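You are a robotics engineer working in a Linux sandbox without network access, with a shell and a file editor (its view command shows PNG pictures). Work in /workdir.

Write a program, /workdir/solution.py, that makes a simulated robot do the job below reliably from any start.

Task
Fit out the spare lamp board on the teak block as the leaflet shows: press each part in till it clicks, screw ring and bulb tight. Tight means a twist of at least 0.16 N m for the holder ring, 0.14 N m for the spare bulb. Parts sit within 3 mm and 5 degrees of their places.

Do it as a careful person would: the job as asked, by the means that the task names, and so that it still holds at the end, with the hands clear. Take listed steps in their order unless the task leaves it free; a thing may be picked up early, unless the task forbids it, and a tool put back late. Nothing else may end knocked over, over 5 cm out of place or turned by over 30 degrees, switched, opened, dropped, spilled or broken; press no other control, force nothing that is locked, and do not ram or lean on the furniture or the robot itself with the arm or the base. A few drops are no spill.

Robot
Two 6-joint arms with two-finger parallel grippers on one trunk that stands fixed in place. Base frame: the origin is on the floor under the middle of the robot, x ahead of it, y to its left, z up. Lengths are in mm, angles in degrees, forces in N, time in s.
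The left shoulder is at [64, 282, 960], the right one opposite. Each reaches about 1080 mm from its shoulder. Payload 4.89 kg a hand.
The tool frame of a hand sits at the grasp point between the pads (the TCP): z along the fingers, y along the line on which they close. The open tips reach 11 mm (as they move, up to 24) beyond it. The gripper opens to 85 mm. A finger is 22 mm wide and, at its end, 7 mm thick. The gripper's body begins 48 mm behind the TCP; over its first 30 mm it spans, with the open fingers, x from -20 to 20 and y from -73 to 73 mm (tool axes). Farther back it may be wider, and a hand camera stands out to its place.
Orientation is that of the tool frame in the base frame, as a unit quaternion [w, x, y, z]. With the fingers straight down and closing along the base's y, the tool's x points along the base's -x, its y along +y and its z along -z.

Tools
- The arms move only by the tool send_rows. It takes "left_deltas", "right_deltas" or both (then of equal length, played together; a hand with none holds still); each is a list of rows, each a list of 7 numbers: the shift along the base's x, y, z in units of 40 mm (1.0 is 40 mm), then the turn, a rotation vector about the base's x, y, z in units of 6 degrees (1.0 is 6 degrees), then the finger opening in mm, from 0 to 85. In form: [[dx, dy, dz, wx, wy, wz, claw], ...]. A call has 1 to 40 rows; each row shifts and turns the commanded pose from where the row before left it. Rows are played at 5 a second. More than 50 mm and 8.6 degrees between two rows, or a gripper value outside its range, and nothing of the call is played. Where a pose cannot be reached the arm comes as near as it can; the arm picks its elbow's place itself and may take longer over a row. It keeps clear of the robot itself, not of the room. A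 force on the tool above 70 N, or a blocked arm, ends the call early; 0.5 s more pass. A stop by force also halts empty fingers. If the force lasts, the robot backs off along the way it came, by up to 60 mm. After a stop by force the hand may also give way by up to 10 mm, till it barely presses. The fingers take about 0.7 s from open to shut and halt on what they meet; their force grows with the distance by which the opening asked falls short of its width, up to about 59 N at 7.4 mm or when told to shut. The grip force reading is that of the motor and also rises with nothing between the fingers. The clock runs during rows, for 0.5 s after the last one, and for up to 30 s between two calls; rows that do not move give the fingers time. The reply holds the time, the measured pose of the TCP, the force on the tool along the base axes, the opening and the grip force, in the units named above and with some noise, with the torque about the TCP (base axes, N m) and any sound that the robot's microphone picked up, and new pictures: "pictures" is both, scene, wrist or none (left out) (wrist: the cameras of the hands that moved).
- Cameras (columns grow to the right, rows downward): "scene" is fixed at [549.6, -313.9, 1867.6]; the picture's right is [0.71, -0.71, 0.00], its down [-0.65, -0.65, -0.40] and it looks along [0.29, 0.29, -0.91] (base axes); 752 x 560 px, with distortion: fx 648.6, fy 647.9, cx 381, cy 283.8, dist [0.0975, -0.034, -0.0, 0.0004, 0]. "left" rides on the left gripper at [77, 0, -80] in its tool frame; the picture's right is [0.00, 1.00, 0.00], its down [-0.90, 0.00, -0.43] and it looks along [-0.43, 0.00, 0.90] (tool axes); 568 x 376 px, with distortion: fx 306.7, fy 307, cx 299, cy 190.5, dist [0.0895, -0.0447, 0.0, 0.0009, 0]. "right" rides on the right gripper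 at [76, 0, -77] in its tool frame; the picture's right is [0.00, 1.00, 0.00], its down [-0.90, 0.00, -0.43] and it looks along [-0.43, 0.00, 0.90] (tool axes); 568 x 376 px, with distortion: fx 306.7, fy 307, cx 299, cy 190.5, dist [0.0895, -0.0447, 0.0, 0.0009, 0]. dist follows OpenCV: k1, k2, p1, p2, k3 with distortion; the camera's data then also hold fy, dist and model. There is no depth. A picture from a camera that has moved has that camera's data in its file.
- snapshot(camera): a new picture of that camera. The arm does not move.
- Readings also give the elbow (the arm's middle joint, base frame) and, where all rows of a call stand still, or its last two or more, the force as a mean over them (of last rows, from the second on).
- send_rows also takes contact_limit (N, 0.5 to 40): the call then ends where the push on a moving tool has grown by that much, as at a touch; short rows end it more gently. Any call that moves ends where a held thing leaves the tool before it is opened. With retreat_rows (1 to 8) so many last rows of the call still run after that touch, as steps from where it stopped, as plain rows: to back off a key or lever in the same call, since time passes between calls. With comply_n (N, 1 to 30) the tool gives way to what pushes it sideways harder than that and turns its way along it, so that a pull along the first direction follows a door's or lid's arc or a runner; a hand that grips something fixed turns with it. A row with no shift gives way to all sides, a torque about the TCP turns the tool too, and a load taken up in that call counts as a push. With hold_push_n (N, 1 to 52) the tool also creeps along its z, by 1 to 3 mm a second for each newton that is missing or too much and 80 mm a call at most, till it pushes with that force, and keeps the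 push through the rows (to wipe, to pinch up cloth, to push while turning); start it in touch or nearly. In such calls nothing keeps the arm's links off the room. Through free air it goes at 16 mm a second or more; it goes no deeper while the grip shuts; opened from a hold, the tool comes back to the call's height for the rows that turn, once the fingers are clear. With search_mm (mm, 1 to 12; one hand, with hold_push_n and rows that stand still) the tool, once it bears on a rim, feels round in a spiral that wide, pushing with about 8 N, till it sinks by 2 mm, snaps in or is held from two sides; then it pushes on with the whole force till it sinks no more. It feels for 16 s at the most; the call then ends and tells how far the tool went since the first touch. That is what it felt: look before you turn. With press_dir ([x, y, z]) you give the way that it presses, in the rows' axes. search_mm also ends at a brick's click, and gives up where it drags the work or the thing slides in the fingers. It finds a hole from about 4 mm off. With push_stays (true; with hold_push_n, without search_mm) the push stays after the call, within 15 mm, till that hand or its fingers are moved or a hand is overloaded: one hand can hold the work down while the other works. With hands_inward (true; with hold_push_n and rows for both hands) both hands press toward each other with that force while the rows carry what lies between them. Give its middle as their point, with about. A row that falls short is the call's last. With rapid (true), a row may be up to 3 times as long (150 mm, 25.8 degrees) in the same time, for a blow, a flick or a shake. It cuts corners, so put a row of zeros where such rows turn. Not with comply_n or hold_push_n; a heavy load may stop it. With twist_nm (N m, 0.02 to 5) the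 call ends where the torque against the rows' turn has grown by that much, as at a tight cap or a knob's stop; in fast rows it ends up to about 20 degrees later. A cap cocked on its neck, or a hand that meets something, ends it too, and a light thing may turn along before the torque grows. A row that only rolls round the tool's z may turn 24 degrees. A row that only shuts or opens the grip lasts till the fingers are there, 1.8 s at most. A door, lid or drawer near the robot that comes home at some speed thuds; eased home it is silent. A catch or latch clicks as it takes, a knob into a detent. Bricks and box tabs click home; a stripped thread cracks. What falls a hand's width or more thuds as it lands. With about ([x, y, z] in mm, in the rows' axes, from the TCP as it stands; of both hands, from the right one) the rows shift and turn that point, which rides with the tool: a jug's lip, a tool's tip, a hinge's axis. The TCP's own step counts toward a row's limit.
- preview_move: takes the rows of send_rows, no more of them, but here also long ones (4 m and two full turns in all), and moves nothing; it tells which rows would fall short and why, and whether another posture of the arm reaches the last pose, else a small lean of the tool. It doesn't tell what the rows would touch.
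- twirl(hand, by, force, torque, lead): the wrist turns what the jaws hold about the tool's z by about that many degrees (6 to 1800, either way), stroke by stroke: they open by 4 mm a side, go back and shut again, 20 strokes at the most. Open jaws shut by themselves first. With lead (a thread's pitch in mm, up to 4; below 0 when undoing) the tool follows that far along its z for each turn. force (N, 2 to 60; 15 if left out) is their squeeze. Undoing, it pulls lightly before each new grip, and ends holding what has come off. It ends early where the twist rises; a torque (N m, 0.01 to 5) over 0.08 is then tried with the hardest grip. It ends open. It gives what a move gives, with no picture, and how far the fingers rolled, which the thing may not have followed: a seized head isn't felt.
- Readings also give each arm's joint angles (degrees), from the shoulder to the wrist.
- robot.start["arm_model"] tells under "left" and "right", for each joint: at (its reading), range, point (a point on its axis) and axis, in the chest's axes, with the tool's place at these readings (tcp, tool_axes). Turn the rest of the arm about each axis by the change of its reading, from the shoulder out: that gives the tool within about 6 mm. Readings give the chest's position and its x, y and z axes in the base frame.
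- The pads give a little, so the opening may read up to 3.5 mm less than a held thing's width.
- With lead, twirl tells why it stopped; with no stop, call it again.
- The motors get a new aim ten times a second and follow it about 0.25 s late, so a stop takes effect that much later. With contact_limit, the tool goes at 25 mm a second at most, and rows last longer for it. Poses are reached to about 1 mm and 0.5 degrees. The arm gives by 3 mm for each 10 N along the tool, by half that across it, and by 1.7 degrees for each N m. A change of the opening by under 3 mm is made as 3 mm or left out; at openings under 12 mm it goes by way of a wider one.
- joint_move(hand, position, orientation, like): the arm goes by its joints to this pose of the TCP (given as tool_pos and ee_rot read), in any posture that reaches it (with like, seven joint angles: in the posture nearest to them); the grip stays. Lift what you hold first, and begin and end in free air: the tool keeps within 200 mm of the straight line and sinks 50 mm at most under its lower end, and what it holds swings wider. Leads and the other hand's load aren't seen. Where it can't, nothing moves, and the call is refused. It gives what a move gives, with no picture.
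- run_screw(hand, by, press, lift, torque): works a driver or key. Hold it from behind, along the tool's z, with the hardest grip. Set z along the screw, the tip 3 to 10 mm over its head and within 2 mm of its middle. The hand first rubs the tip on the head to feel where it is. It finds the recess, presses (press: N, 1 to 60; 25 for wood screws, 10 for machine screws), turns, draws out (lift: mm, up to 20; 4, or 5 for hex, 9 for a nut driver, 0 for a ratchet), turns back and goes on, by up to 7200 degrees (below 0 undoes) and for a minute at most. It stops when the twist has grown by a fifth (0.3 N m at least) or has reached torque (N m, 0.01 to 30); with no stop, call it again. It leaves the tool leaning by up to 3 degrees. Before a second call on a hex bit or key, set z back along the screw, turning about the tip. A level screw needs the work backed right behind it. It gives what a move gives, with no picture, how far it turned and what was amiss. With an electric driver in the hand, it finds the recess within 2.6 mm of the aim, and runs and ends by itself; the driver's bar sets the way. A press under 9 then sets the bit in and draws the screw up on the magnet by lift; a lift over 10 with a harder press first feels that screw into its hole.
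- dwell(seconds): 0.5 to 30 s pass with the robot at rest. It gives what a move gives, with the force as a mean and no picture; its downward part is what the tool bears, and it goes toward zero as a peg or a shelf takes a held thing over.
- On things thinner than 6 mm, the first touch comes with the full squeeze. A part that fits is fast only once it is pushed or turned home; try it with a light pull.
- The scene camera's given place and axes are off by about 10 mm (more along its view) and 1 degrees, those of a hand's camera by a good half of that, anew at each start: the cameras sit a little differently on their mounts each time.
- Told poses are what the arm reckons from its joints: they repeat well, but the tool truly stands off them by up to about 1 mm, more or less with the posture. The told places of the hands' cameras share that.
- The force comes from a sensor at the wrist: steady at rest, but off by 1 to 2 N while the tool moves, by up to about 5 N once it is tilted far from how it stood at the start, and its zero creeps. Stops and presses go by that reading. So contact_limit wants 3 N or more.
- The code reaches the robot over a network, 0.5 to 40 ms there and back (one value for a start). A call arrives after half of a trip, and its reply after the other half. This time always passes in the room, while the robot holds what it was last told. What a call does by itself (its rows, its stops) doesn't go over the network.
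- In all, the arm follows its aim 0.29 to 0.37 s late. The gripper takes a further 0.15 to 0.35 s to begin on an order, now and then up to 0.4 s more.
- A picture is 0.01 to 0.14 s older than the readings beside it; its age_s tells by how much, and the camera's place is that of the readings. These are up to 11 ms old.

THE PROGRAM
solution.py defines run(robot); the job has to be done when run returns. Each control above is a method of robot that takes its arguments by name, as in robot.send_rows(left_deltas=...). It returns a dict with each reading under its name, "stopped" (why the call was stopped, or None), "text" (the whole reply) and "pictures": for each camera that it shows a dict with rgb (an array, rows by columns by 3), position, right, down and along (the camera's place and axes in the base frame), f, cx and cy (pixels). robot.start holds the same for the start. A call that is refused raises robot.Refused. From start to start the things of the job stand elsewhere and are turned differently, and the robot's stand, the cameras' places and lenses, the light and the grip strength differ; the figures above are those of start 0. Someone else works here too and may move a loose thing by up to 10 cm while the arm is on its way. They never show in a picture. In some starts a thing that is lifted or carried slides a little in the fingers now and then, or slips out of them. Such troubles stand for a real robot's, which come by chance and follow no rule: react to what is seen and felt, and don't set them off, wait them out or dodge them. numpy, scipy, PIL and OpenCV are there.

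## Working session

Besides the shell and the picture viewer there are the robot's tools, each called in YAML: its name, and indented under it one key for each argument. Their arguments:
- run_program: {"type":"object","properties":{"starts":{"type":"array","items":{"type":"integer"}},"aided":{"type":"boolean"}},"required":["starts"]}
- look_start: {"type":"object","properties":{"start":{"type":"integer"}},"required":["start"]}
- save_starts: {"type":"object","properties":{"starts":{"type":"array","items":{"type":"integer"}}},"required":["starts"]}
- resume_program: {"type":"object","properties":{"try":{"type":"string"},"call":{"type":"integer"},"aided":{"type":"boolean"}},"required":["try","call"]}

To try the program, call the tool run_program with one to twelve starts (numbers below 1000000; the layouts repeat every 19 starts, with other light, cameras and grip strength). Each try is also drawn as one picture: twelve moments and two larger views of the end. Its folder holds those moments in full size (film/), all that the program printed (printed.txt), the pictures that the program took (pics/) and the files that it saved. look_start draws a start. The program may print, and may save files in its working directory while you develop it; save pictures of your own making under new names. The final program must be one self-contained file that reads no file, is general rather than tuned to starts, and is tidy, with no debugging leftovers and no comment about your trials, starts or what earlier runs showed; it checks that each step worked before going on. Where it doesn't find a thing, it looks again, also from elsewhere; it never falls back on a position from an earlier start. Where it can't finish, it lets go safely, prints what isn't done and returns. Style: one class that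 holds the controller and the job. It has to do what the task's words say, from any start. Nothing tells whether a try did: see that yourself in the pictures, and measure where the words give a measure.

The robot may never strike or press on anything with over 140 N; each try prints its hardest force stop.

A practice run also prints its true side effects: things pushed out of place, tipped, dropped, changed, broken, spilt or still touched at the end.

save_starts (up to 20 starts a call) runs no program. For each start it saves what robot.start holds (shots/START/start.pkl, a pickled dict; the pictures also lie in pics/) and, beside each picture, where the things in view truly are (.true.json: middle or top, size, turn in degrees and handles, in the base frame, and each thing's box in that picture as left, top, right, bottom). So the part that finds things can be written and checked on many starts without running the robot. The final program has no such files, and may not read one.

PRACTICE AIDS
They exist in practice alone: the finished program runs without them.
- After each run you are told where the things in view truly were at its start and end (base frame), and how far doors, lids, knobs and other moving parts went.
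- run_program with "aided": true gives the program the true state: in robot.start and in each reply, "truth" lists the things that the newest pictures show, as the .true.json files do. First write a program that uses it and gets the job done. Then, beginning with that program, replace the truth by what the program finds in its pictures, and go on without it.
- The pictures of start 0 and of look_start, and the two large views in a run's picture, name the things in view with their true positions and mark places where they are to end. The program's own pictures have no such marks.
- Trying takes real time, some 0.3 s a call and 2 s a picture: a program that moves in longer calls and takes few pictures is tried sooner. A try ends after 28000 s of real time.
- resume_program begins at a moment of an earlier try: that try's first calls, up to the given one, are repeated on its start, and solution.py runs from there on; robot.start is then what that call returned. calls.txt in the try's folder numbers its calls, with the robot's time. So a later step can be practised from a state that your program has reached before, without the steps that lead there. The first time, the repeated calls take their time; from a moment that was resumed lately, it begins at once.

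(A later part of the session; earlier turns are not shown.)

```bash
cd /workdir; cat src/e_fit.py src/f_find.py src/g_judge.py src/h_height.py
```

```text
# ---------------------------------------------------------------- fitting shapes to pictures

UNHELD = np.zeros((6, 6))


def contrast(view):
    """Colour gradients of a view (rows, columns, 2 x 3), relative to the local brightness."""
    if not hasattr(view, "slopes"):
        image = cv2.GaussianBlur(view.rgb.astype(np.float32), (0, 0), 0.7)
        level = cv2.GaussianBlur(image.mean(-1), (0, 0), 3)[..., None] + 40
        view.slopes = [cv2.Sobel(image, cv2.CV_32F, *order) / (8 * level) for order in ((1, 0), (0, 1))]
    return view.slopes


def in_sight(points, view, screens):
    """Which points lie in a view and are hidden neither by the fingers nor by other things."""
    if not len(points):
        return np.zeros(0, bool)
    keep = sample(view.free, pixels_of(view, points), cv2.INTER_NEAREST) > 0
    for other, where in screens:
        back = inverse(where)
        keep[keep] = ~hidden(other, carry(back, points[keep]), carry(back, view.pose[:3, 3]))
    return keep


def sighted(shape, place, view, screens):
    """The part of a shape's outline that a view shows."""
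    line = outline(shape, carry(inverse(place), view.pose[:3, 3]))
    keep = in_sight(carry(place, line.points), view, screens)
    return Record(points=line.points[keep], normals=line.normals[keep], weights=line.weights[keep])


def sighted_with(shape, riders, place, view, screens):
    """The outline of a shape and of the things that ride on it, in the shape's axes."""
    members = [(shape, np.eye(4)), *riders]
    placed = [(member, place @ offset) for member, offset in members]
    rows = []
    for index, (_, offset) in enumerate(members):
        line = sighted(*placed[index], view, [*screens, *placed[:index], *placed[index + 1:]])
        rows.append(np.c_[carry(offset, line.points), line.normals @ offset[:3, :3].T, line.weights])
    rows = np.vstack(rows)
    return Record(points=rows[:, :3], normals=rows[:, 3:6], weights=rows[:, 6])


def edge_search(view, place, line, reach):
    """Looks across each outline point for the picture's edge.

    Returns the edges' offsets in mm along the normals, and their strengths from 0 to 1.
    """
    seen = inverse(view.pose) @ place
    pixels = project(view, carry(seen, line.points))
    across = project(view, carry(seen, line.points + line.normals)) - pixels
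    scale, across = norm(across), unit(across)
    offsets = np.arange(-np.ceil(2.2 * reach) - 1, np.ceil(2.2 * reach) + 1.1, 1 if reach > 1.5 else 0.5)
    spots = pixels[:, None] + offsets[:, None] * across[:, None]
    slope_x, slope_y = (sample(slope, spots, cv2.INTER_CUBIC if reach <= 1.5 else cv2.INTER_LINEAR)
                        for slope in contrast(view))
    cos, sin = across[:, :1, None], across[:, 1:, None]
    steep, aslant = norm(slope_x * cos + slope_y * sin), norm(slope_y * cos - slope_x * sin)
    left, here, right = steep[:, :-2], steep[:, 1:-1], steep[:, 2:]
    strength = np.maximum(here - 1.5 * aslant[:, 1:-1] - 0.008, 0) / (here + 0.05) * (here > left) * (here >= right)
    fine = (right - left) / np.maximum(2 * (2 * here - left - right), 1e-9)
    found = offsets[1:-1] + np.clip(fine, -1, 1) * (offsets[1] - offsets[0])
    merit = strength * np.exp(-0.5 * (found / reach) ** 2)
    rows, best = np.arange(len(pixels)), merit.argmax(1)
    return found[rows, best] / scale, merit[rows, best], scale


def refine(shape, place, views, reaches, screens=(), hold=UNHELD, riders=()):
    """Moves a shape till its outline lies on the pictures' edges.

    hold is the weight of the given place, for shifts (mm) and turns (radians) in the base axes.
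    Returns the place and the share of the outline that was found, weighted by strength.
    """
    start, found = place, 0.0
    for step, reach in enumerate(reaches):
        if step % 3 == 0:
            lines = [(view, sighted_with(shape, riders, place, view, screens)) for view in views]
            lines = [(view, line) for view, line in lines if len(line.points) > 8]
        if not lines:
            break
        rows = []
        for view, line in lines:
            offsets, merit, scale = edge_search(view, place, line, reach)
            arms, normals = line.points @ place[:3, :3].T, line.normals @ place[:3, :3].T
            rows.append(np.c_[normals, np.cross(arms, normals), offsets, merit, scale, line.weights])
        rows = np.vstack(rows)
        slopes, (offsets, merit, scale, weights) = rows[:, :6], rows[:, 6:].T
        found = merit @ weights / weights.sum()
        gone = np.r_[place[:3, 3] - start[:3, 3], np.radians(turn_vector(place[:3, :3] @ start[:3, :3].T))]
        damping = np.diag([1, 1, 1, *[shape.radius ** 2 / 2] * 3]) * 0.0005 * (weights @ scale ** 2)
        move = np.zeros(6)
        for _ in range(3):
            trust = weights * merit * scale ** 2 / (1 + ((offsets - slopes @ move) * scale / (0.6 * reach)) ** 2)
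            move = np.linalg.solve(slopes.T @ (slopes * trust[:, None]) + damping * min(reach, 2) ** 2 / 8 + hold,
                                   slopes.T @ (trust * offsets) - hold @ gone)
        place = pose(place[:3, 3] + move[:3], turn(np.degrees(move[3:])) @ place[:3, :3])
    return place, found


# ---------------------------------------------------------------- finding things

TINTS = {  # warmth, greenness and brightness of each paint, and their scatter
    "white": ((0.05, 0.02, 5.24), (0.05, 0.02, 0.32)), "cream": ((0.21, 0.06, 5.06), (0.06, 0.02, 0.32)),
    "grey": ((-0.02, 0.0, 4.8), (0.04, 0.02, 0.3)), "dark": ((0.1, 0.01, 3.9), (0.13, 0.03, 0.42)),
    "red": ((1.25, -0.45, 4.16), (0.38, 0.17, 0.4)), "blue": ((-0.78, -0.05, 4.55), (0.28, 0.06, 0.4)),
    "brown": ((0.61, -0.03, 3.99), (0.17, 0.05, 0.55)), "teak": ((0.61, -0.02, 4.55), (0.22, 0.04, 0.35)),
    "pine": ((0.47, 0.07, 4.8), (0.14, 0.03, 0.28)), "brass": ((0.8, 0.18, 4.4), (0.28, 0.08, 0.5))}
TINT_START, TINT_STEP, TINT_BINS = np.float32([-1.6, -1, 2.5]), np.float32([0.04, 0.02, 0.15]), (95, 80, 22)
HEADINGS = 6
LEVELS = np.r_[0:60:4, 60:120:12]


def tints(rgb):
    """Warmth, greenness and brightness of colours."""
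    return cv2.transform(np.log(rgb.astype(np.float32) + 12),
                         np.float32([[1, 0, -1], [-1 / 2, 1, -1 / 2], [1 / 3, 1 / 3, 1 / 3]]))


def tint_bins(rgb):
    bins = ((tints(rgb) - TINT_START) / TINT_STEP).astype(int)
    return np.ravel_multi_index(np.moveaxis(bins, -1, 0), TINT_BINS, mode="clip")


def make_palette(views, cast=(0, 0, 0), doubt=0.0):
    """For each tint, how much more it speaks for each paint than for the room at large (0 to 1)."""
    room = sum(np.bincount(tint_bins(cv2.blur(view.rgb, (2, 2)))[view.free > 0], minlength=np.prod(TINT_BINS))
               for view in views).reshape(TINT_BINS)
    room = ndimage.gaussian_filter(room / room.sum(), 1.2) + 0.3 / room.size
    tint = TINT_START + TINT_STEP * (lattice(*map(np.arange, TINT_BINS)) + 0.5) - cast
    palette = np.zeros((room.size, len(PAINTS)), np.float32)
    for paint, (middle, scatter) in TINTS.items():
        off = (tint - middle) / np.hypot(scatter, doubt * np.array([0.1, 0.03, 0.3]))
        density = (1 + dot(off, off) / 4) ** -3.5
        density /= density.sum()
        palette[:, PAINTS.index(paint)] = (density / (density + room)).ravel()
    return palette


def make_area(low, high, cell):
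    """A grid over a rectangle of the table."""
    points = lattice(np.arange(low[0], high[0], cell), np.arange(low[1], high[1], cell), [0])[:, :, 0]
    return Record(low=np.array(low[:2], float), cell=cell, points=points, size=points.shape[:2])


def from_above(view, area, level, fine=1):
    """A view laid onto a level plane: the pixels for each cell of an area, or for parts of cells."""
    rows, columns = area.size
    spots = lattice(*[low + area.cell * ((np.arange(-1, count // 8 + 2) + 0.5) * 8 - 0.5)
                      for low, count in zip(area.low, area.size)], [level])[:, :, 0]
    pixels = cv2.resize(pixels_of(view, spots).astype(np.float32), None, fx=8 * fine, fy=8 * fine)
    return pixels[8 * fine:(8 + rows) * fine, 8 * fine:(8 + columns) * fine]


def clues(view, area, table):
    """Paint and edge evidence of one view, laid onto the table, and where it holds."""
    rim = 12 * area.cell
    corners = rays(view, lattice([0, view.rgb.shape[1]], [0, view.rgb.shape[0]])) @ view.pose[:3, :3].T
    corners = view.pose[:3, 3] + corners * (view.pose[2, 3] - table) / np.maximum(-corners[:, 2:], 0.3)
    low = np.maximum(corners[:, :2].min(0), area.low - rim)
    high = np.minimum(corners[:, :2].max(0), area.points[-1, -1, :2] + rim)
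    if (high - low).min() < rim:
        return None
    patch = make_area(low, high, area.cell)
    pixels = from_above(view, patch, table, 2)
    image = sample(cv2.GaussianBlur(view.rgb, (0, 0), area.cell / 4), pixels)
    valid = cv2.erode(sample(view.free, pixels, cv2.INTER_NEAREST), np.ones((5, 5), np.uint8))
    slope_y, slope_x = contrast(Record(rgb=image))
    layers = list(np.moveaxis(view.palette[tint_bins(image)][..., :-1], -1, 0))
    for cos, sin, _ in circle(2 * HEADINGS)[:HEADINGS].tolist():
        steep, aslant = norm(slope_x * cos + slope_y * sin), norm(slope_y * cos - slope_x * sin)
        strength = np.maximum(steep - 1.2 * aslant - 0.008, 0) / (steep + 0.04)
        layers.append(cv2.dilate(cv2.blur(strength, (3, 3)), np.ones((3, 3), np.uint8)))
    layers = [cv2.resize(layer * valid, patch.size[::-1], interpolation=cv2.INTER_AREA)
              for layer in (*layers, np.ones(valid.shape, np.float32))]
    return Record(eye=view.pose[:3, 3], low=patch.low, layers=np.dstack(layers))


def evidence(views, area, table, levels):
    """The views' mean evidence for each paint and edge heading, at each level over an area."""
    found = [clue for clue in (clues(view, area, table) for view in views) if clue]
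    volume = np.zeros((len(levels), len(PAINTS) - 1 + HEADINGS, *area.size), np.uint8)
    for k, level in enumerate(levels):
        total = np.zeros((*area.size, volume.shape[1] + 1), np.float32)
        for clue in found:
            scale = 1 - level / (clue.eye[2] - table)
            start = (clue.eye[:2] + (clue.low - clue.eye[:2]) * scale - area.low) / area.cell
            first = np.maximum(start, 0).astype(int)
            last = np.minimum(start + scale * np.array(clue.layers.shape[:2]), area.size).astype(int)
            if scale > 0.3 and (last > first).all():
                matrix = np.c_[scale * np.eye(2), (start - first)[::-1]]
                total[first[0]:last[0], first[1]:last[1]] += cv2.warpAffine(clue.layers, matrix, (last - first)[::-1])
        volume[k] = np.moveaxis(total[..., :-1] * (255 / (total[..., -1:] + 0.3)), -1, 0)
    return Record(volume=volume, area=area, table=table, levels=np.array(levels))


@lru_cache
def templates(kind):
    """For each way that a thing may lie: its rotations, and points that show from above with what they show."""
    shape, out = SHAPES[kind], []
    large = shape.radius > 100
    if large:
        ups = [Z]
    elif shape.folds == 0:
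        ups = turn(np.outer(np.arange(0, 181, 18), Y)) @ Z
    else:
        ups = [unit(up) for up in product((0, 1, -1, 2, -2), repeat=3) if max(np.abs(up)) == 2 and 0 in up
               and (shape.folds == 1 or up[:2] >= (0, 0))]
    for up in ups:
        line, skin = outline(shape, 600 * up), facing_skin(shape, 600 * up, 60 if large else 24)
        chosen = evenly(line.weights, 120 if large else 32)
        turns = 120 if large else 1 if shape.folds == 0 and abs(up[2]) > 0.99 else 20
        frames = pose(-(shape.hull @ up).min() * Z,
                      turn(np.outer(np.arange(turns) * 360 / turns, Z)) @ turn(swing(up, Z)))
        normals = line.normals[chosen] @ np.swapaxes(frames[:, :3, :3], 1, 2)
        headings = np.round(np.arctan2(normals[..., 1], normals[..., 0]) / np.pi * HEADINGS) % HEADINGS
        out.append(Record(frames=frames, points=carry(frames, np.vstack([skin[:, :3], line.points[chosen]])),
                          channels=table_of(skin[:, 6], len(PAINTS) - 1 + headings).astype(int)))
    return out


def candidates(kind, field, count):
    """The spots where a thing's templates fit the evidence best, each with its likeliest places."""
    area, shape = field.area, SHAPES[kind]
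    rim = int(shape.radius / area.cell) + 2
    volume = np.pad(field.volume, [(0, 0), (0, 0), (rim, rim), (rim, rim)])
    rows, columns = area.size
    ways = list(product(templates(kind), (0,) if shape.radius > 100 else (0, BOARD_THICKNESS)))
    scores, turns = np.zeros((2, len(ways), rows, columns), np.uint8)
    for way, (template, support) in enumerate(ways):
        layers = np.abs(template.points[..., 2:] + support - field.levels).argmin(-1)
        cells = np.round(template.points[..., :2] / area.cell).astype(int) + rim
        totals = np.zeros((len(cells), rows, columns), np.uint16)
        for total, spots in zip(totals, np.dstack([layers, template.channels, cells]).tolist()):
            for layer, channel, i, j in spots:
                total += volume[layer, channel, i:i + rows, j:j + columns]
        scores[way], turns[way] = totals.max(0) / layers.shape[1], totals.argmax(0)
    best = scores.max(0).astype(np.float32) + scores.mean(0) / 256
    peaks = np.argwhere(best == ndimage.maximum_filter(best, 9))
    spots = []
    for peak in peaks[np.argsort(-best[tuple(peaks.T)])[:count]]:
        low = np.maximum(peak - 4, 0)
        near = scores[:, low[0]:peak[0] + 5, low[1]:peak[1] + 5]
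        places = []
        for way in np.argsort(-near.max((1, 2)).astype(int))[:8]:
            i, j = low + np.unravel_index(near[way].argmax(), near.shape[1:])
            template, support = ways[way]
            places.append(shifted(template.frames[turns[way, i, j]], area.points[i, j] + (field.table + support) * Z))
        spots.append(places)
    return spots


def views_of(place, views, count):
    """The views that show a place best."""
    def worth(view):
        spots = carry(inverse(view.pose), place[:3, 3] + 20 * circle(6))
        return sample(view.free, project(view, spots), cv2.INTER_NEAREST).mean() * (spots[0, 2] > 30) / norm(spots[0])
    return sorted((view for view in views if worth(view) > 0), key=worth, reverse=True)[:count]


def likeness(shape, place, views, screens=()):
    """How well the pictures bear out a thing at a place, by its edges and by its paints (each 0 to 1)."""
    total, weight = np.zeros(2), 0.1
    for view in views:
        line = sighted(shape, place, view, screens)
        skin = facing_skin(shape, carry(inverse(place), view.pose[:3, 3]), 80)
        skin = skin[in_sight(carry(place, skin[:, :3]), view, screens)]
        if len(line.points) > 8 and len(skin) > 8:
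            merit = edge_search(view, place, line, 1.2)[1]
            colours = sample(view.rgb, pixels_of(view, carry(place, skin[:, :3])))
            paint = view.palette[tint_bins(colours[None])[0], skin[:, 6].astype(int)]
            total += len(skin) / 80 * np.array([merit @ line.weights / line.weights.sum(), paint.mean()])
            weight += len(skin) / 80
    return total / weight


def score_of(shape, place, views, screens=()):
    edges, paints = likeness(shape, place, views, screens)
    return float(edges * (0.3 + paints))


def settle(shape, place, views, screens=(), reaches=(4, 3, 2, 2, 1.5, 1), hold=UNHELD):
    """A guessed place fitted to the pictures, and its score."""
    place = refine(shape, place, views, reaches, screens, hold)[0]
    return Record(place=place, score=score_of(shape, place, views, screens))


def rocker_evidence(place, views, screens):
    """How much better a switch's rocker fits as it is placed than turned end for end."""
    shape, sums = SHAPES["switch"], []
    for guess, view in product((place, place @ pose(rotation=turn(180 * Z))), views):
        line = sighted(shape, guess, view, screens)
        rocker = (line.points + shape.middle)[:, 2] > 27.3
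        sums.append(edge_search(view, guess, line, 1.2)[1] @ (line.weights * rocker) if rocker.any() else 0)
    return sum(sums[:len(views)]) - sum(sums[len(views):])


def mistakable(shape, place):
    """A place, and the places that look much like it: the same bulk turned another way."""
    bulk = max(shape.solids, key=lambda solid: len(solid.skin)).skin[:, :3] - shape.middle
    heart, size = (bulk.max(0) + bulk.min(0)) / 2, np.ptp(bulk, axis=0)
    out, seen = [], set()
    for rotation in sorted(Rotation.create_group("O").as_matrix().round(), key=lambda r: -np.trace(r)):
        kind = (*rotation[:, 2], *(rotation[:, 0] if shape.folds == 1 else np.abs(rotation[:, 0]) * shape.folds))
        if kind not in seen and np.abs(np.abs(rotation) @ size - size).max() < 11:
            seen.add(kind)
            out.append(place @ pose(heart - rotation @ heart, rotation))
    return out


def overlap(one, here, other, there):
    """How deep two things reach into each other."""
    apart = norm(here[:3, 3] - there[:3, 3])
    if apart > one.radius + other.radius:
        return 0.0
    if one is other and apart < 12:
        return one.radius
    between = inverse(there) @ here
    return -min(distance_to(other, carry(between, one.points[::3])).min(),
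                distance_to(one, carry(inverse(between), other.points[::3])).min(), 0)


def best_reading(shape, places, views, screens=()):
    """The best fit from guessed places and from the look-alikes of the best of them."""
    def best(guesses):
        return max((settle(shape, guess, views, screens) for guess in guesses), key=lambda fit: fit.score)
    fit = best(mistakable(shape, best(places).place))
    if shape is SHAPES["switch"] and rocker_evidence(fit.place, views, screens) < 0:
        fit.place = fit.place @ pose(rotation=turn(180 * Z))
    if shape is SHAPES["ring"] and fit.place[2, 2] < 0:
        fit.place = fit.place @ pose(rotation=DOWN)
    return fit


def discover(kinds, views, area, table, known, hints=()):
    """Finds a thing of each listed kind in an area, clear of the known ones; hints are things that may be there."""
    field = evidence(views, area, table, LEVELS)
    waiting = {kind: candidates(kind, field, 30) for kind in set(kinds)}
    kinds, known, found = list(kinds), list(known), []

    def offer(kind, places):
        fit = best_reading(SHAPES[kind], places, views_of(places[0], views, 5))
        return Record(kind=kind, place=fit.place, score=fit.score, tries=0, moved=False, clicks=0)

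    def free(kind, place, depth):
        return all(overlap(SHAPES[kind], place, *thing) < depth for thing in known)

    def fits(part):
        hinted = any(hint.kind == part.kind and norm((hint.place - part.place)[:3, 3]) < 6 for hint in hints)
        return free(part.kind, part.place, 12 if hinted else 5)

    offers = [offer(hint.kind, [hint.place]) for hint in hints if hint.kind in kinds]
    for least, count in ((0.5, 0), (0.42, 2), (0.33, 4)):
        for kind in set(kinds):
            left = count + kinds.count(kind)
            while left and waiting[kind]:
                places = [place for place in waiting[kind].pop(0) if free(kind, place, 7)][:6]
                if places:
                    left -= 1
                    offers.append(offer(kind, places))
        for part in sorted(offers, key=lambda part: -part.score):
            if part.kind in kinds and part.score > least and fits(part):
                kinds.remove(part.kind)
                known.append((SHAPES[part.kind], part.place))
                found.append(part)
    return found


# ---------------------------------------------------------------- the height of everything on the table

ROOM = make_area((300, -840), (1300, 840), 4.0)
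HEIGHTS = np.r_[0:40:4, 40:96:8, 96:160:12]


def mismatch_volume(views, table):
    """For each cell and height, how much the views disagree that a surface lies there, and how many see it."""
    looks = []
    for view in views:
        tint = tints(cv2.GaussianBlur(view.rgb, (0, 0), 1.3)) - np.float32(view.cast)
        detail = tint[..., 2] - cv2.GaussianBlur(tint[..., 2], (0, 0), 6)
        looks.append(np.dstack([tint[..., 0] * 0.5, tint[..., 1], detail, view.free.astype(np.float32)]))
    cost, count = np.zeros((2, *ROOM.size, len(HEIGHTS)), np.float32)
    for k, height in enumerate(HEIGHTS):
        flats = [sample(look, from_above(view, ROOM, table + height)) for view, look in zip(views, looks)]
        valid = [(flat[..., 3] > 0.99).astype(np.float32) for flat in flats]
        seen = sum(valid)
        mean = sum(flat * ok[..., None] for flat, ok in zip(flats, valid)) / np.maximum(seen, 1)[..., None]
        off = sum(np.minimum(cv2.transform(cv2.absdiff(flat, mean), np.float32([[1, 1, 1, 0]])), 0.2) * ok
                  for flat, ok in zip(flats, valid))
        cost[..., k], count[..., k] = cv2.blur((off + 0.08) / np.maximum(seen, 1), (3, 3)), seen
    return cost, count


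def smoothed_choice(cost, step, jump):
    """The best height of each cell where changes between neighbours cost something."""
    total = np.zeros_like(cost)
    for axis, way in product((0, 1), (1, -1)):
        source, sums = (np.moveaxis(volume, axis, 0)[::way] for volume in (cost, total))
        run = np.zeros_like(source[0])
        for line, out in zip(source, sums):
            run -= run.min(-1, keepdims=True)
            best = np.minimum(run, jump)
            best[:, 1:] = np.minimum(best[:, 1:], run[:, :-1] + step)
            best[:, :-1] = np.minimum(best[:, :-1], run[:, 1:] + step)
            run = line + best
            out += run
    return total.argmin(-1)


def stamp(heights, area, shape, place):
    """Raises a height map to the top of a thing."""
    points = carry(place, shape.points)
    cells = np.round((points[:, :2] - area.low) / area.cell).astype(int)
    inside = ((cells >= 0) & (cells < area.size)).all(1)
    np.maximum.at(heights, tuple(cells[inside].T), points[inside, 2])


def disc(radius):
    steps = np.arange(-int(radius), int(radius) + 1)
    return (norm(lattice(steps, steps)) <= radius).astype(np.uint8)


def room_heights(views, table, known):
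    """The height of all but the known things, and where the table is bare.

    What the views do not settle behind the table's front edge is taken to rise steeply.
    """
    cost, count = mismatch_volume(views, table)
    choice = smoothed_choice(cost, 0.02, 0.15)
    misfit, seen = (np.take_along_axis(volume, choice[..., None], 2)[..., 0] for volume in (cost, count))
    heights, sure = HEIGHTS[choice].astype(np.float32), (seen >= 2) & (misfit < 0.1)
    covered = np.zeros(ROOM.size, np.float32)
    for thing in known:
        stamp(covered, ROOM, *thing)
    covered = cv2.dilate(covered, disc(6)) > 0
    top = ndimage.binary_opening(sure & (heights <= 4), disc(2))
    behind = np.maximum.accumulate(top | covered)
    bare = top & (heights == 0)
    heights = cv2.morphologyEx(heights * (sure & behind & ~covered), cv2.MORPH_OPEN, disc(2))
    settled = ndimage.binary_closing(sure | covered | ~behind, disc(4)) | ~behind
    settled = ndimage.binary_opening(settled, disc(3)) | ~behind
    for i in range(1, len(heights)):
        rising = ~settled[i] | (heights[i - 1] > 150)
        heights[i, rising] = np.minimum(heights[i - 1, rising] + 2.5 * ROOM.cell, 300)
    return heights, bare
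```

```bash
cd /workdir; cat src/i_arm.py src/j_plan.py src/k_seats.py; cat dev.py build.sh lg.py lg2.py
```

```text
# ---------------------------------------------------------------- the arms and the room they have

SHOULDERS = {hand: np.array([60, 420 * SIDE[hand], 960]) for hand in HANDS}
ARM_OFFSET, HAND_LENGTH, WRIST_LINK, LONGEST_STRETCH = 134, 242, 100, 813
GROUND = make_area(ROOM.low, ROOM.points[-1, -1] + ROOM.cell, ROOM.cell / 2)
RINGS = np.float32([0, 2, 4, 6, 10, 16, 26])


def posture(hand, position, pointing):
    """How an arm stands with its TCP at a position and its fingers pointing one way."""
    wrist = position - HAND_LENGTH * pointing - SHOULDERS[hand]
    heading = np.arctan2(wrist[..., 1], wrist[..., 0]) \
        + SIDE[hand] * np.arcsin(ARM_OFFSET / np.maximum(norm(wrist[..., :2]), ARM_OFFSET))
    out = np.stack([np.cos(heading), np.sin(heading), 0 * heading], -1)
    across = np.cross(Z, out)
    link = unit(np.cross(pointing, across))
    joint = wrist - WRIST_LINK * link
    housings = np.stack([wrist, joint, joint + SIDE[hand] * ARM_OFFSET * across], -2) + SHOULDERS[hand]
    return Record(out=out, link=link, stretch=np.hypot(dot(joint, out), joint[..., 2]), housings=housings)


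def roll_of(hand, tools):
    """The angle of the wrist's last joint."""
    link = posture(hand, tools[..., :3, 3], tools[..., :3, 2]).link
    return np.degrees(np.arctan2(dot(link, tools[..., :3, 1]), -dot(link, tools[..., :3, 0])))


def tool_at(hand, position, pointing, roll):
    """The tool's pose at a roll of the wrist, leaned outward where the arm is too short for it."""
    for _ in range(4):
        arm = posture(hand, position, pointing)
        lean = np.clip(arm.stretch - LONGEST_STRETCH, 0, 40) / 200
        pointing = unit(pointing + arm.out * lean[..., None])
    link = posture(hand, position, pointing).link
    roll = np.radians(roll)[..., None]
    side = np.sin(roll) * link - np.cos(roll) * np.cross(pointing, link)
    return pose(position, np.stack([np.cross(side, pointing), side, pointing], -1))


def moved(hand, tool, offset):
    """A tool's pose shifted, and kept within reach."""
    goal = shifted(tool, offset)
    return tool_at(hand, goal[:3, 3], goal[:3, 2], roll_of(hand, goal))


@lru_cache
def hand_points(narrow, wide):
    """Points on a hand that moves between two openings, with the least and the ample clearance of each."""
    def crate(*spans):
        return lattice(*[np.linspace(*span) for span in spans]).reshape(-1, 3)
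    fingers, tip, inner = [], tip_reach(wide), wide / 2
    for gap in (narrow, wide):
        fingers.append(crate((-11, 11, 5), (gap / 2 + 1, gap / 2 + 7.5, 2), (tip_reach(gap), 0, 1)))
    fingers += [crate((-11, 11, 2), (narrow / 2 + 2, inner + 7.5, 2), (tip - 8, 0, 1)),
                crate((-11, 11, 3), (inner + 15, 0, 1), (tip - 27, tip - 16, 2)),
                crate((-11, 11, 2), (inner, 0, 1), (tip - 27, tip - 16, 2))]
    links = [crate((-19.5, 19.5, 3), (inner, inner + 28, 2), (tip - 52, tip - 38, 2)),
             crate((-19.5, 19.5, 3), (63 + max(wide - 65, 0) / 2, 0, 1), (-80, tip - 62, 2))]
    fingers, links = (np.vstack([*side, np.vstack(side) * [1, -1, 1]]) for side in (fingers, links))
    body = np.vstack([links, crate((-20, 20, 3), (-12, 12, 2), (-48, 0, 1)),
                      crate((70, 102, 3), (-18, 18, 3), (-110, -70, 2)), crate((102, 0, 1), (-18, 18, 3), (-90, 0, 1)),
                      crate((-58, 0, 1), (-16, 16, 3), (-120, -80, 2)),
                      *[42 * circle(10) - back * Z for back in (82, 130, 185)]])
    return np.vstack([table_of(fingers, 2, 6), table_of(body, 6, 16)]).astype(np.float32)


HOUSING = 50 * np.vstack([-Z, unit(circle(5) - Z), circle(6)])


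def make_ground(room, things):
    """The top of everything over each cell of the table, and the highest top within each ring round it."""
    tops = cv2.resize(room, GROUND.size[::-1], interpolation=cv2.INTER_NEAREST)
    for thing in things:
        stamp(tops, GROUND, *thing)
    layers = [cv2.morphologyEx(tops, cv2.MORPH_CLOSE, np.ones((3, 3), np.uint8))]
    for step in np.diff(RINGS):
        layers.append(cv2.dilate(layers[-1], disc(step / GROUND.cell + 0.3)))
    return np.dstack(layers)


def tops_under(ground, points):
    cells = np.rint((points[..., :2] - GROUND.low.astype(np.float32)) / GROUND.cell).astype(np.int32)
    index = np.ravel_multi_index((cells[..., 0], cells[..., 1]), GROUND.size, mode="clip")
    return ground.reshape(-1, len(RINGS)).take(index, 0)


def clearance(ground, points):
    """About how far points are from everything, up to the widest ring."""
    tops = tops_under(ground, points)
    clear = np.minimum(points[..., 2] - tops[..., 0], RINGS[-1])
    for ring, inner in enumerate(RINGS[:-1], 1):
        clear = np.minimum(clear, np.maximum(points[..., 2] - tops[..., ring], inner + 1))
    return clear


def crowding(value, ample, least):
    """A cost that grows from 0 at an ample value to 1 at the least that will do, and is endless beyond."""
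    share = np.maximum((ample - value) / (ample - least), 0)
    return np.where(share > 1, np.inf, share ** 2)


def pose_costs(tools, points, ground, rise):
    """For each hand, how awkward or tight tool poses are; the arm has to reach a rise over them, too."""
    costs = np.zeros((len(HANDS), len(tools)))
    for cost, hand in zip(costs, HANDS):
        arm = posture(hand, tools[:, :3, 3], tools[:, :3, 2])
        stretch = np.maximum(arm.stretch, posture(hand, tools[:, :3, 3] + rise * Z, tools[:, :3, 2]).stretch)
        cost += crowding(stretch, LONGEST_STRETCH - 35, LONGEST_STRETCH) + crowding(stretch, 350, 250)
        cost += crowding(np.abs(roll_of(hand, tools)), 100, 167) / 2
        usable = np.isfinite(cost)
        housings = arm.housings[usable, :, None] + HOUSING
        cost[usable] += crowding(clearance(ground, housings).min((1, 2)), 26, 10)
    usable = np.isfinite(costs).any(0)
    points = np.broadcast_to(points, (len(tools), *points.shape[-2:]))[usable]
    clear = clearance(ground, carry(tools[usable].astype(np.float32), points[..., :3]))
    costs[:, usable] += 2 * crowding(clear, points[..., 4], points[..., 3]).max(1)
    return costs


def route(hand, start, end, ground, points):
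    """Tool poses from one pose to another, raised so that the given points of the tool pass over everything."""
    ends = np.array([start, end])
    rolls = roll_of(hand, ends)
    count = max(norm(end[:3, 3] - start[:3, 3]) / 20, (np.ptp(rolls) + angle_between(*ends[:, :3, 2])) / 8)
    share = np.linspace(0, 1, int(count) + 2)
    position, pointing, roll = (first + np.multiply.outer(share, last - first)
                                for first, last in (ends[:, :3, 3], ends[:, :3, 2], rolls))
    lift = np.zeros(len(share))
    for _ in range(3):
        tools = tool_at(hand, position + np.outer(lift, Z), unit(pointing), roll)
        housings = posture(hand, tools[:, :3, 3], tools[:, :3, 2]).housings[:, :, None] + HOUSING
        swept = np.hstack([carry(tools, points), housings.reshape(len(tools), -1, 3)])
        need = lift + (tops_under(ground, swept)[..., -2] + 20 - swept[..., 2]).max(1)
        slope = 15 * np.maximum(np.abs(np.subtract.outer(share, share)) * (len(share) - 1) - 1, 0)
        lift = np.clip((need - slope).max(1), lift, 220)
    return [*tool_at(hand, position + np.outer(lift, Z), unit(pointing), roll), end]


def looking_at(target, distance, heading, pitch):
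    """The tool's pose whose camera looks at a target, so many degrees off straight down."""
    rotation = turn(heading * Z) @ turn((25.5 - pitch) * Y) @ DOWN
    return pose(target - rotation @ carry(CAMERA, distance * Z), rotation)


def viewpoints(target, ground, radius):
    """Poses from which the cameras may look at a thing of some size, and their costs for each hand."""
    choices = np.array(list(product((150, 195, 250), range(0, 360, 30), (45, 30, 15))))
    tools = np.array([looking_at(target, distance + radius, *angles) for distance, *angles in choices])
    eyes = (tools @ CAMERA)[:, :3, 3]
    sight = target + (eyes - target)[:, None] * np.linspace(0.1, 0.9, 25)[:, None]
    screened = (clearance(ground, sight) < 0).any(1)
    points = hand_points(85, 85) + np.float32([0, 0, 0, 10, 10])
    return tools, pose_costs(tools, points, ground, 0) + 4 * screened + choices @ [1 / 60, 0, -1 / 30]


# ---------------------------------------------------------------- holding the parts

FACES = {  # the boxes by whose faces a part can be held: closing axes, width, length, bottom, top, cost
    "switch": (((X, Y), 24, 50, 17, 26, 0), ((Z,), 14, 20, 0, 31, 3)),
    "socket": (((X, Y), 48, 56, 16, 34, 0), ((Z,), 42, 42, 0, 34, 1)),
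    "regulator": (((X, Y), 38, 50, 17, 27, 0), ((Z,), 6, 6, 0, 37, 3)),
    "holder": (((Y,), 2, 36, 21, 44, 0), ((Y,), 2, 56, 13, 19, 1.5), ((Z,), 26, 26, 0, 44, 1)),
    "fuse base": (((X, Y), 28, 58, 16, 31, 0), ((Z,), 22, 44, 0, 31, 1)),
    "lens": (((Y,), 2, 21.8, 14, 22.7, 0), ((Z,), 6, 6, 0, 32, 3)),
    "carrier": (((X, Y), 22, 52, 12, 27, 0),),
    "cap": (((Y,), 2, 24.6, 1, 17, 0), ((Z,), 16, 16, 0, 18, 1)),
    "ring": (((Y,), 2, 46.2, 0, 18, 0),),
    "adaptor": (((X, Y), 38, 28, 16, 44, 0), ((Z,), 38, 28, 15.2, 45, 1)),
    "bulb": (((Y,), 4, 54.4, 66, 76, 0),)}
RESTS = {  # which way of a part may point up when it is set down between two holds, and the cost
    "switch": ((Z, 0), ((1, 0, 0.1), 0), ((-1, 0, 0.1), 0)),
    "socket": ((Z, 0), (X, 1)), "regulator": ((Z, 0), ((1, 0, 0.1), 1)),
    "holder": ((Z, 0), ((1, 0, -0.3), 3)), "fuse base": ((Z, 0), (X, 0)),
    "lens": ((Z, 0.5), (X, 3)), "carrier": ((X, 0), (-Z, 0)), "cap": ((Z, 0), (X, 3)), "ring": ((Z, 0),),
    "adaptor": ((Y, 0), (X, 0.5)), "bulb": (((1, 0, 0.23), 2),)}
PRESSES = {  # how the fingertips press a part: closing axis (None: any), opening, height, cost
    "switch": ((Y, 32, 27, 0), (None, 0, 31, 2)), "socket": ((None, 16, 34, 0),),
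    "regulator": ((None, 14, 27.7, 0),), "holder": ((None, 25, 44, 0),), "fuse base": ((None, 0, 31, 0),),
    "lens": ((None, 0, 32, 0),), "carrier": ((None, 0, 29, 0),), "cap": ((None, 0, 18, 0),),
    "adaptor": ((None, 0, 45, 0),)}
TWISTS = {"ring": (46.2, (5,)), "bulb": (54.4, (60, 52))}  # the width, and heights at which the fingertips may end
STEEPEST, HOP = 64, 3.0


def make_holds(rows):
    """Ways to set the hand to a part: the tool's pose in the part's axes, the opening and the cost of each."""
    poses, widths, costs = map(np.array, zip(*rows))
    return Record(poses=poses, widths=widths, costs=costs)


def tool_on(tip, axis, pointing, gap):
    """The tool's pose from the middle between its fingertips."""
    return pose(tip - tip_reach(gap) * pointing, np.array([np.cross(axis, pointing), axis, pointing]).T)


def face_holds(shape, axis, size, middle, cost):
    """The holds on two faces of a box whose pads cover enough of them and touch nothing else of the part."""
    width, spans = size @ axis, size * (1 - axis)
    face = lattice(*[np.linspace(-span, span, 9 if span else 1) / 2 for span in spans]).reshape(-1, 3)
    hand, rows = hand_points(width + 2, width + 2), []
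    for angle in range(0, 360, 10):
        pointing = turn(angle * axis) @ (X if axis[2] else Z)
        across = np.cross(axis, pointing)
        shifts = np.array(list(product((-7, -3.5, 0, 2.5, 5, 8, 11), (-5, 0, 5))))
        tips = shifts @ [pointing, across]
        inside = np.minimum((tips[:, None] - face) @ pointing, 11 - np.abs((tips[:, None] - face) @ across))
        covers = np.clip(inside / 3.5, 0, 1).mean(1)
        covers /= min(covers.max(), 220 / spans[spans > 0].prod())
        for (cover, tip), way in product(zip(covers, tips), (axis, -axis)):
            tool = tool_on(middle + tip, way, pointing, width)
            if cover > 0.3 and (distance_to(shape, carry(tool, hand[:, :3])) > hand[:, 3] - 2).all():
                rows.append((tool, width, cost + 6 * max(1 - cover, 0) ** 2 + abs(tip @ across) / 40
                             + max(4 - tip @ pointing, 0) / 12))
    return rows


@lru_cache
def grips(kind):
    shape = SHAPES[kind]
    return make_holds([row for axes, width, length, bottom, top, cost in FACES[kind] for axis in axes
                       for row in face_holds(shape, axis, np.array([width, length, top - bottom]),
                                             (bottom + top) / 2 * Z - shape.middle, cost)])


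@lru_cache
def presses(kind):
    """The holds that set the lowest edge of the fingertips on the middle of a part's top."""
    rows = []
    for along, gap, height, cost in PRESSES[kind]:
        for axis, angle in product(circle(12) if along is None else (along, -along), range(-40, 41, 10)):
            pointing = turn(angle * axis) @ -Z
            across = np.cross(axis, pointing)
            tip = height * Z - SHAPES[kind].middle + 11 * np.sign(round(across[2], 3)) * across
            rows.append((tool_on(tip, axis, pointing, gap), gap, cost + abs(angle) / 20))
    return make_holds(rows)


@lru_cache
def twists(kind):
    """The holds from straight above, or all but, in which a part is screwed down."""
    width, heights = TWISTS[kind]
    return make_holds([(tool_on(height * Z - SHAPES[kind].middle, axis, turn(lean * axis) @ -Z, width), width,
                        abs(lean) + (heights[0] - height) / 10)
                       for height, axis, lean in product(heights, circle(12), (0, 1.5, -1.5, 3, -3))])


def alike(kind, place):
    """A part's place turned in all the ways that leave it as it is; for a round one, the first has its y level."""
    folds = SHAPES[kind].folds
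    start = 0 if folds else np.degrees(np.arctan2(place[2, 1], place[2, 0]))
    return place @ pose(rotation=turn(np.outer(start + np.arange(0, 360, 360 / (folds or 24)), Z)))


def hold_costs(holds, places, ground, play, fine=False, rise=20):
    """The cost of each hold for each hand at each of a part's places, with the fingers opened by a play.

    Fine work wants the camera to look down on the part.
    """
    costs = np.full((len(HANDS), len(places), len(holds.costs)), np.inf, np.float32)
    steepness = angle_between(places[:, None, 2, :3], -holds.poses[:, :3, 2])
    place, hold = np.nonzero(steepness < STEEPEST)
    if len(hold):
        tools = places[place] @ holds.poses[hold]
        widths, which = np.unique(holds.widths[hold], return_inverse=True)
        points = np.array([hand_points(width, min(width + play, 85)) for width in widths])[which]
        costs[:, place, hold] = pose_costs(tools, points, ground, rise) + holds.costs[hold] \
            + (steepness[place, hold] / 55) ** 2 + (tools[:, 2, 1] * 3) ** 2 \
            + fine * (np.minimum(tools[:, 2, 0], 0) * 3) ** 2
    return costs


def free_spots(kind, ground, supports):
    """Spots with room to set a part down; supports are masks of level tops with their heights."""
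    found = []
    for mask, height in supports:
        room = cv2.distanceTransform((mask & (ground[..., 0] < height + 1)).astype(np.uint8), cv2.DIST_L2, 5)
        room = room[::5, ::5] * GROUND.cell
        points = GROUND.points[::5, ::5] + height * Z
        ample = room > SHAPES[kind].radius * 0.8 + 6
        worth = np.minimum(room, 60) - np.maximum(points[..., 0] - 720, 0) / 8 - np.abs(points[..., 1]) / 40
        found += zip(worth[ample], points[ample])
    spots = []
    for _, point in sorted(found, key=lambda spot: -spot[0]):
        if len(spots) < 9 and all(norm(point - spot) > 85 for spot in spots):
            spots.append(point)
    return spots


def resting_places(kind, spots):
    """The stops at which a part may be set down: each has equal places, their costs and the fingers' play."""
    shape, stops = SHAPES[kind], []
    for (up, cost), spot in product(RESTS[kind], spots):
        up = unit(up)
        for heading in range(0, 30 if shape.folds == 0 and up[2] > 0.99 else 360, 30):
            place = pose(spot - (shape.hull @ up).min() * Z, turn(heading * Z) @ turn(swing(up, Z)))
            places = alike(kind, place)
            places = places[np.abs(places[:, 2, 1]) < 0.1] if shape.folds == 0 else places
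            stops.append(Record(places=places, costs=np.full(len(places), HOP + cost), final=False))
    return stops


def stop_costs(holds, stop, ground):
    """The cost of each hold for each hand at each place of a stop, with all that follows from there."""
    return hold_costs(holds, stop.places, ground, 8 if stop.final else 12, stop.final) + stop.costs[:, None]


def chain(kind, goal, stops, ground):
    """The cost of bringing a part to its goal from each hold in each hand, by way of up to two stops.

    The stops' costs grow by what is left to do from them.
    """
    holds = grips(kind)
    left = stop_costs(holds, goal, ground).min(1)
    if stops:
        there = np.array([hold_costs(holds, stop.places, ground, 12).min(1) for stop in stops])
        tolls = np.array([stop.costs[0] for stop in stops])
        for _ in range(2):
            onward = tolls + (there + left).min((1, 2))
            left = np.minimum(left, (there + onward[:, None, None]).min(0))
        for stop, cost in zip(stops, onward):
            stop.costs[:] = cost
    return left


# ---------------------------------------------------------------- the job

def make_seat(kind, x, y, bottom, rim, host=None, slack=1.0, pitch=0.0):
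    """A part's place on the block; heights count from the block's top.

    rim is where its foot first meets its host, and slack how high it rests before it is fastened.
    """
    place = pose(np.array([x, y, BLOCK_HEIGHT / 2 + bottom]) + SHAPES[kind].middle)
    return Record(kind=kind, place=place, depth=rim - bottom, host=host, slack=slack, pitch=pitch)


SEATS = (
    make_seat("switch", -103, -39, -16, 0), make_seat("switch", -63, -39, -16, 0), make_seat("switch", -23, -39, -16, 0),
    make_seat("socket", 90, -39, -16, 0), make_seat("regulator", 27, -39, -16, 0),
    make_seat("holder", 35, 38, -12, 0), make_seat("fuse base", -50, 38, -16, 0), make_seat("lens", -103, 38, -14, 0),
    make_seat("carrier", -50, 38, 5, 15, "fuse base"), make_seat("cap", 27, -39, 11.7, 21, "regulator", 1.5),
    make_seat("ring", 35, 38, 8, 32, "holder", slack=6, pitch=2),
    make_seat("adaptor", 90, -39, 2.8, 18, "socket"),
    make_seat("bulb", 35, 38, 12, 32, "holder", slack=11, pitch=3.6))


BULB_IN_CUP = (49, 70, 47)
TIGHT = 0.25


def entry_stop(seat, place):
    """The stop at which a part is let go in its seat: as deep as the fingers have room."""
    rises = np.arange(seat.slack, seat.depth - 5.4, 1.5)
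    places = np.vstack([shifted(alike(seat.kind, place), rise * Z) for rise in rises])
    costs = 1.5 * ((rises - seat.slack) / (seat.depth - seat.slack - 3)) ** 2
    return Record(places=places, costs=np.repeat(costs, len(places) // len(rises)), final=True)


# ---- development harness (not part of the final program)
import os, pickle, time, json, traceback
np.set_printoptions(precision=1, suppress=True, linewidth=200)
cv2.setNumThreads(1)
def six(T): return np.r_[T[:3,3],turn_vector(T[:3,:3])]
def tl(T): return f"t{angle_between(T[:3,2],-Z):.0f}{'lo' if T[2,0]<-.05 else 'hi'}"
class Proxy:
    def __init__(s,r,n=0): s.r=r; s.n=n; s.start=r.start; s.Refused=r.Refused; s.t=0; s.truth={}; s.f=open('log.txt','a',buffering=1)
    def __getattr__(s,name):
        def call(**k):
            s.n+=1; o=getattr(s.r,name)(**k); s.t=o.get('time_s',s.t)
            ex=[l for l in o['text'].split('\n') if l and not l.startswith(('left_','right_','chest','time_s','truth','stopped')) and 'joints allow' not in l] if name!='snapshot' else []
            opts={a:b for a,b in k.items() if 'deltas' not in a}
            if name!='snapshot' and (opts or ex or o['stopped']):
                h=k.get('hand') or ('left' if 'left_deltas' in k else 'right')
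                s.log(f"      {name} {opts} {o[h+'_tool_pos']} F{o[h+'_wrist_force']} g{o[h+'_finger_gap']} {(o['stopped'] or '')[:150]} {ex or ''}")
            return o
        return call
    def log(s,m): s.f.write(f"{s.n:4d} {s.t:5.0f} {m}\n")
def overlay(v,items,name,r=None):
    sc=2; im=cv2.resize(v.rgb,None,fx=sc,fy=sc,interpolation=cv2.INTER_CUBIC)
    for k,(shape,T) in enumerate(items):
        ln=sighted(shape,T,v,items[:k]+items[k+1:])
        for p in (pixels_of(v,carry(T,ln.points))+.5)*sc-.5: cv2.circle(im,(int(p[0]*16),int(p[1]*16)),13,(0,255,0) if k==0 else (0,255,255),-1,cv2.LINE_AA,4)
    cv2.imwrite(name,im[...,::-1],[cv2.IMWRITE_JPEG_QUALITY,80])
class Dev(LampFitter):
    STATE=('hand','opening','clicks','surveys','table','room','bare','places','loose','fitted','waiting')
    def L(s,m): s.robot.log(m)
    def look(s):
        v=super().look(); v.n=s.robot.n
        s.meta.append(dict(n=v.n,hand=s.hand,tool=s.tool,gap=s.gap,view={k:getattr(v,k) for k in('told','pose','fx','fy','cx','cy','lens')},places=dict(s.places),riders=[(p.kind,p.offset) for p in s.fitted],load=s.load and (s.load.part.kind,s.load.grip,s.load.width),loose=[(p.kind,p.place) for p in s.loose]))
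        return v
    def survey(s):
        t=time.process_time(); super().survey()
        s.L(f"survey cpu{time.process_time()-t:.0f} tables {[round(c.table,1) for c in s.cameras.values()]} block {six(s.places['block'])} "+' '.join(f"{p.kind[:4]}{p.score:.2f}" for p in s.loose)+f" missing {len(s.waiting)-len(s.loose)}")
        pickle.dump(s.cameras,open('cameras.pkl','wb'))
    def locate(s,part,hand=None):
        old=part.place; views=super().locate(part,hand)
        s.L(f"  locate {part.kind} {s.hand} "+(f"{part.place[:3,3]} up{part.place[2,:3].round(2).tolist()} score {part.score:.2f} moved {norm((part.place-old)[:3,3]):.1f} {angle_between(part.place[:3,2],old[:3,2]):.0f}deg"+(f" rocker {rocker_evidence(part.place,views,s.around(part)):.0f}" if part.kind=='switch' else '') if views else 'LOST'))
        for v in views or s.lastviews: overlay(v,[(SHAPES[part.kind],part.place)]+s.around(part),f'o/{v.n:04d}.jpg')
        return views
    def close_ups(s,*a): s.lastviews=super().close_ups(*a); return s.lastviews
    def sits_in(s,part,seat):
        r=super().sits_in(part,seat); o=inverse(s.seat_place(seat))@alike(part.kind,part.place); o=o[o[:,0,0].argmax()]
        if norm(o[:3,3])<40: s.L(f"  sits {r} {six(o)}")
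        return r
    def plan_pick(s,part,seat):
        t=time.process_time(); p=super().plan_pick(part,seat); s.L(f"  plan {p.hand} {tl(part.place@p.tool)} w{p.width} open{p.opening} cost {p.cost:.1f} stops {len(p.stops)} cpu{time.process_time()-t:.1f}"); return p
    def pick(s,part,plan,views):
        old=part.place
        try: super().pick(part,plan,views)
        finally: s.L(f"  pick gap {s.gap} hover-correction {six(inverse(old)@part.place)}")
        s.load.first=s.load.grip
    def next_stop(s,seat):
        place,final=super().next_stop(seat); s.L(f"  stop {'SEAT' if final else 'hop'} {place[:3,3]} up{place[2,:3].round(1).tolist()} {tl(place@inverse(s.load.grip))}"+(f" depth {seat.depth-(place-s.seat_place(seat))[2,3]:.1f}" if final else '')); return place,final
    def regard_load(s,v):
        fits=super().regard_load(v); g,f=s.load.grip,s.load.first
        s.L(f"    load d{(g-f)[:3,3]} r{turn_vector(g[:3,:3]@f[:3,:3].T)} scores {[round(x.score,2) for x in fits]}")
        overlay(v,[(SHAPES[s.load.part.kind],s.tool@g)]+s.furniture(),f'o/{v.n:04d}.jpg')
    def refit_block(s,views,screens=()):
        old=s.places['block']; r=super().refit_block(views,screens); new=s.places['block']; q=s.waiting[0].place[:3,3]
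        s.L(f"    block {r} found {refine(BLOCK,new,views,(1,),screens,STEADY,s.riders())[1]:.2f} d{carry(new,q)-carry(old,q)} r{turn_vector(new[:3,:3]@old[:3,:3].T).round(2).tolist()}"); return r
    def feel(s,goal,force):
        r=super().feel(goal,force); s.L(f"    feel short {r:.1f} off {(s.tool-goal)[:3,3]}"); return r
    def advance(s,seat):
        pickle.dump({k:getattr(s,k) for k in s.STATE},open(f'st/{s.robot.n:04d}.pkl','wb')); pickle.dump(s.meta,open('meta.pkl','wb'))
        s.L(f"advance {seat.kind}")
        try: return super().advance(seat)
        except RuntimeError as e: s.L(f"TROUBLE {e}"); raise
    def fit(s,seat):
        t=s.robot.t; ok=super().fit(seat); s.L(f"{'DONE' if ok else 'FAILED'} {seat.kind} {s.robot.t-t:.0f}s cpu {time.process_time():.0f}")
        if not ok: print('FAILED',seat.kind)
        return True
def run(robot):
    for d in('o','st'): os.makedirs(d,exist_ok=True)
    job=Dev(Proxy(robot)); job.meta=[]
    try:
        if robot.start['time_s']>1:
            src,n=open('/workdir/resume.txt').read().split(); job.robot.n=int(n)
            job.cameras=pickle.load(open(f'/workdir/runs/{src}/cameras.pkl','rb')); pickle.dump(job.cameras,open('cameras.pkl','wb'))
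            for k,v in pickle.load(open(f'/workdir/runs/{src}/st/{int(n):04d}.pkl','rb')).items(): setattr(job,k,v)
            if 'left_tool_pos' not in robot.start: job.note(job.robot.dwell(seconds=.5))
            for k in range(int(os.environ.get('N',STEPS))):
                if job.waiting: job.fit(job.waiting[0]); job.waiting.pop(0)
        else: job.run()
    except Exception: traceback.print_exc(); job.L(traceback.format_exc())
    pickle.dump(job.meta,open('meta.pkl','wb'))
    import resource; print('t',job.robot.t,'cpu',round(time.process_time()),'MB',resource.getrusage(0).ru_maxrss//1024)
STEPS=13
#!/bin/bash
cd /workdir; if [ "$1" = final ]; then cat src/*.py > solution.py; else cat src/*.py dev.py > solution.py; fi; python -m py_compile solution.py && echo built
import sys,re
def short(l):
    l=re.sub(r'stopped in row (\d+) \(\w+ hand\): the force on the tool changed.*?(\[\'|$)',r'TOUCH\1 \2',l.rstrip('\n'))
    l=l.replace("'press_dir': [0, 0, -1]",'').replace('send_rows ','').replace("'contact_limit'",'cl').replace("'hold_push_n'",'push').replace('the commanded pose is now the measured one','')
    return re.sub(r' +',' ',l)[:210]
run=sys.argv[1]; a=int(sys.argv[2]) if len(sys.argv)>2 else 0; b=int(sys.argv[3]) if len(sys.argv)>3 else 99999; pat=sys.argv[4] if len(sys.argv)>4 else '.'
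for l in open(f'/workdir/runs/{run}/log.txt'):
    m=re.match(r' *(\d+) ',l)
    if (not m or a<=int(m.group(1))<=b) and re.search(pat,l): print(short(l))
import sys,re,subprocess
L=subprocess.run(['python','/workdir/lg.py',sys.argv[1]],capture_output=True,text=True).stdout.split('\n'); pressed=False
for l in L:
    if 'DONE' in l or 'FAILED' in l: pressed=False; print(l); continue
    if 'heard' in l and 'push' in l and not pressed and 'search' not in l: print(l); pressed=True
    if pressed or int((l.split() or [0])[0])<369: continue
    if re.search('advance|sits|cl: .*F|push: 25|push: 38|push: 52',l) and 'TOUCH' not in l and 'heard' not in l: continue
    if 'cl: ' in l and 'heard' not in l: continue
    print(l)
```

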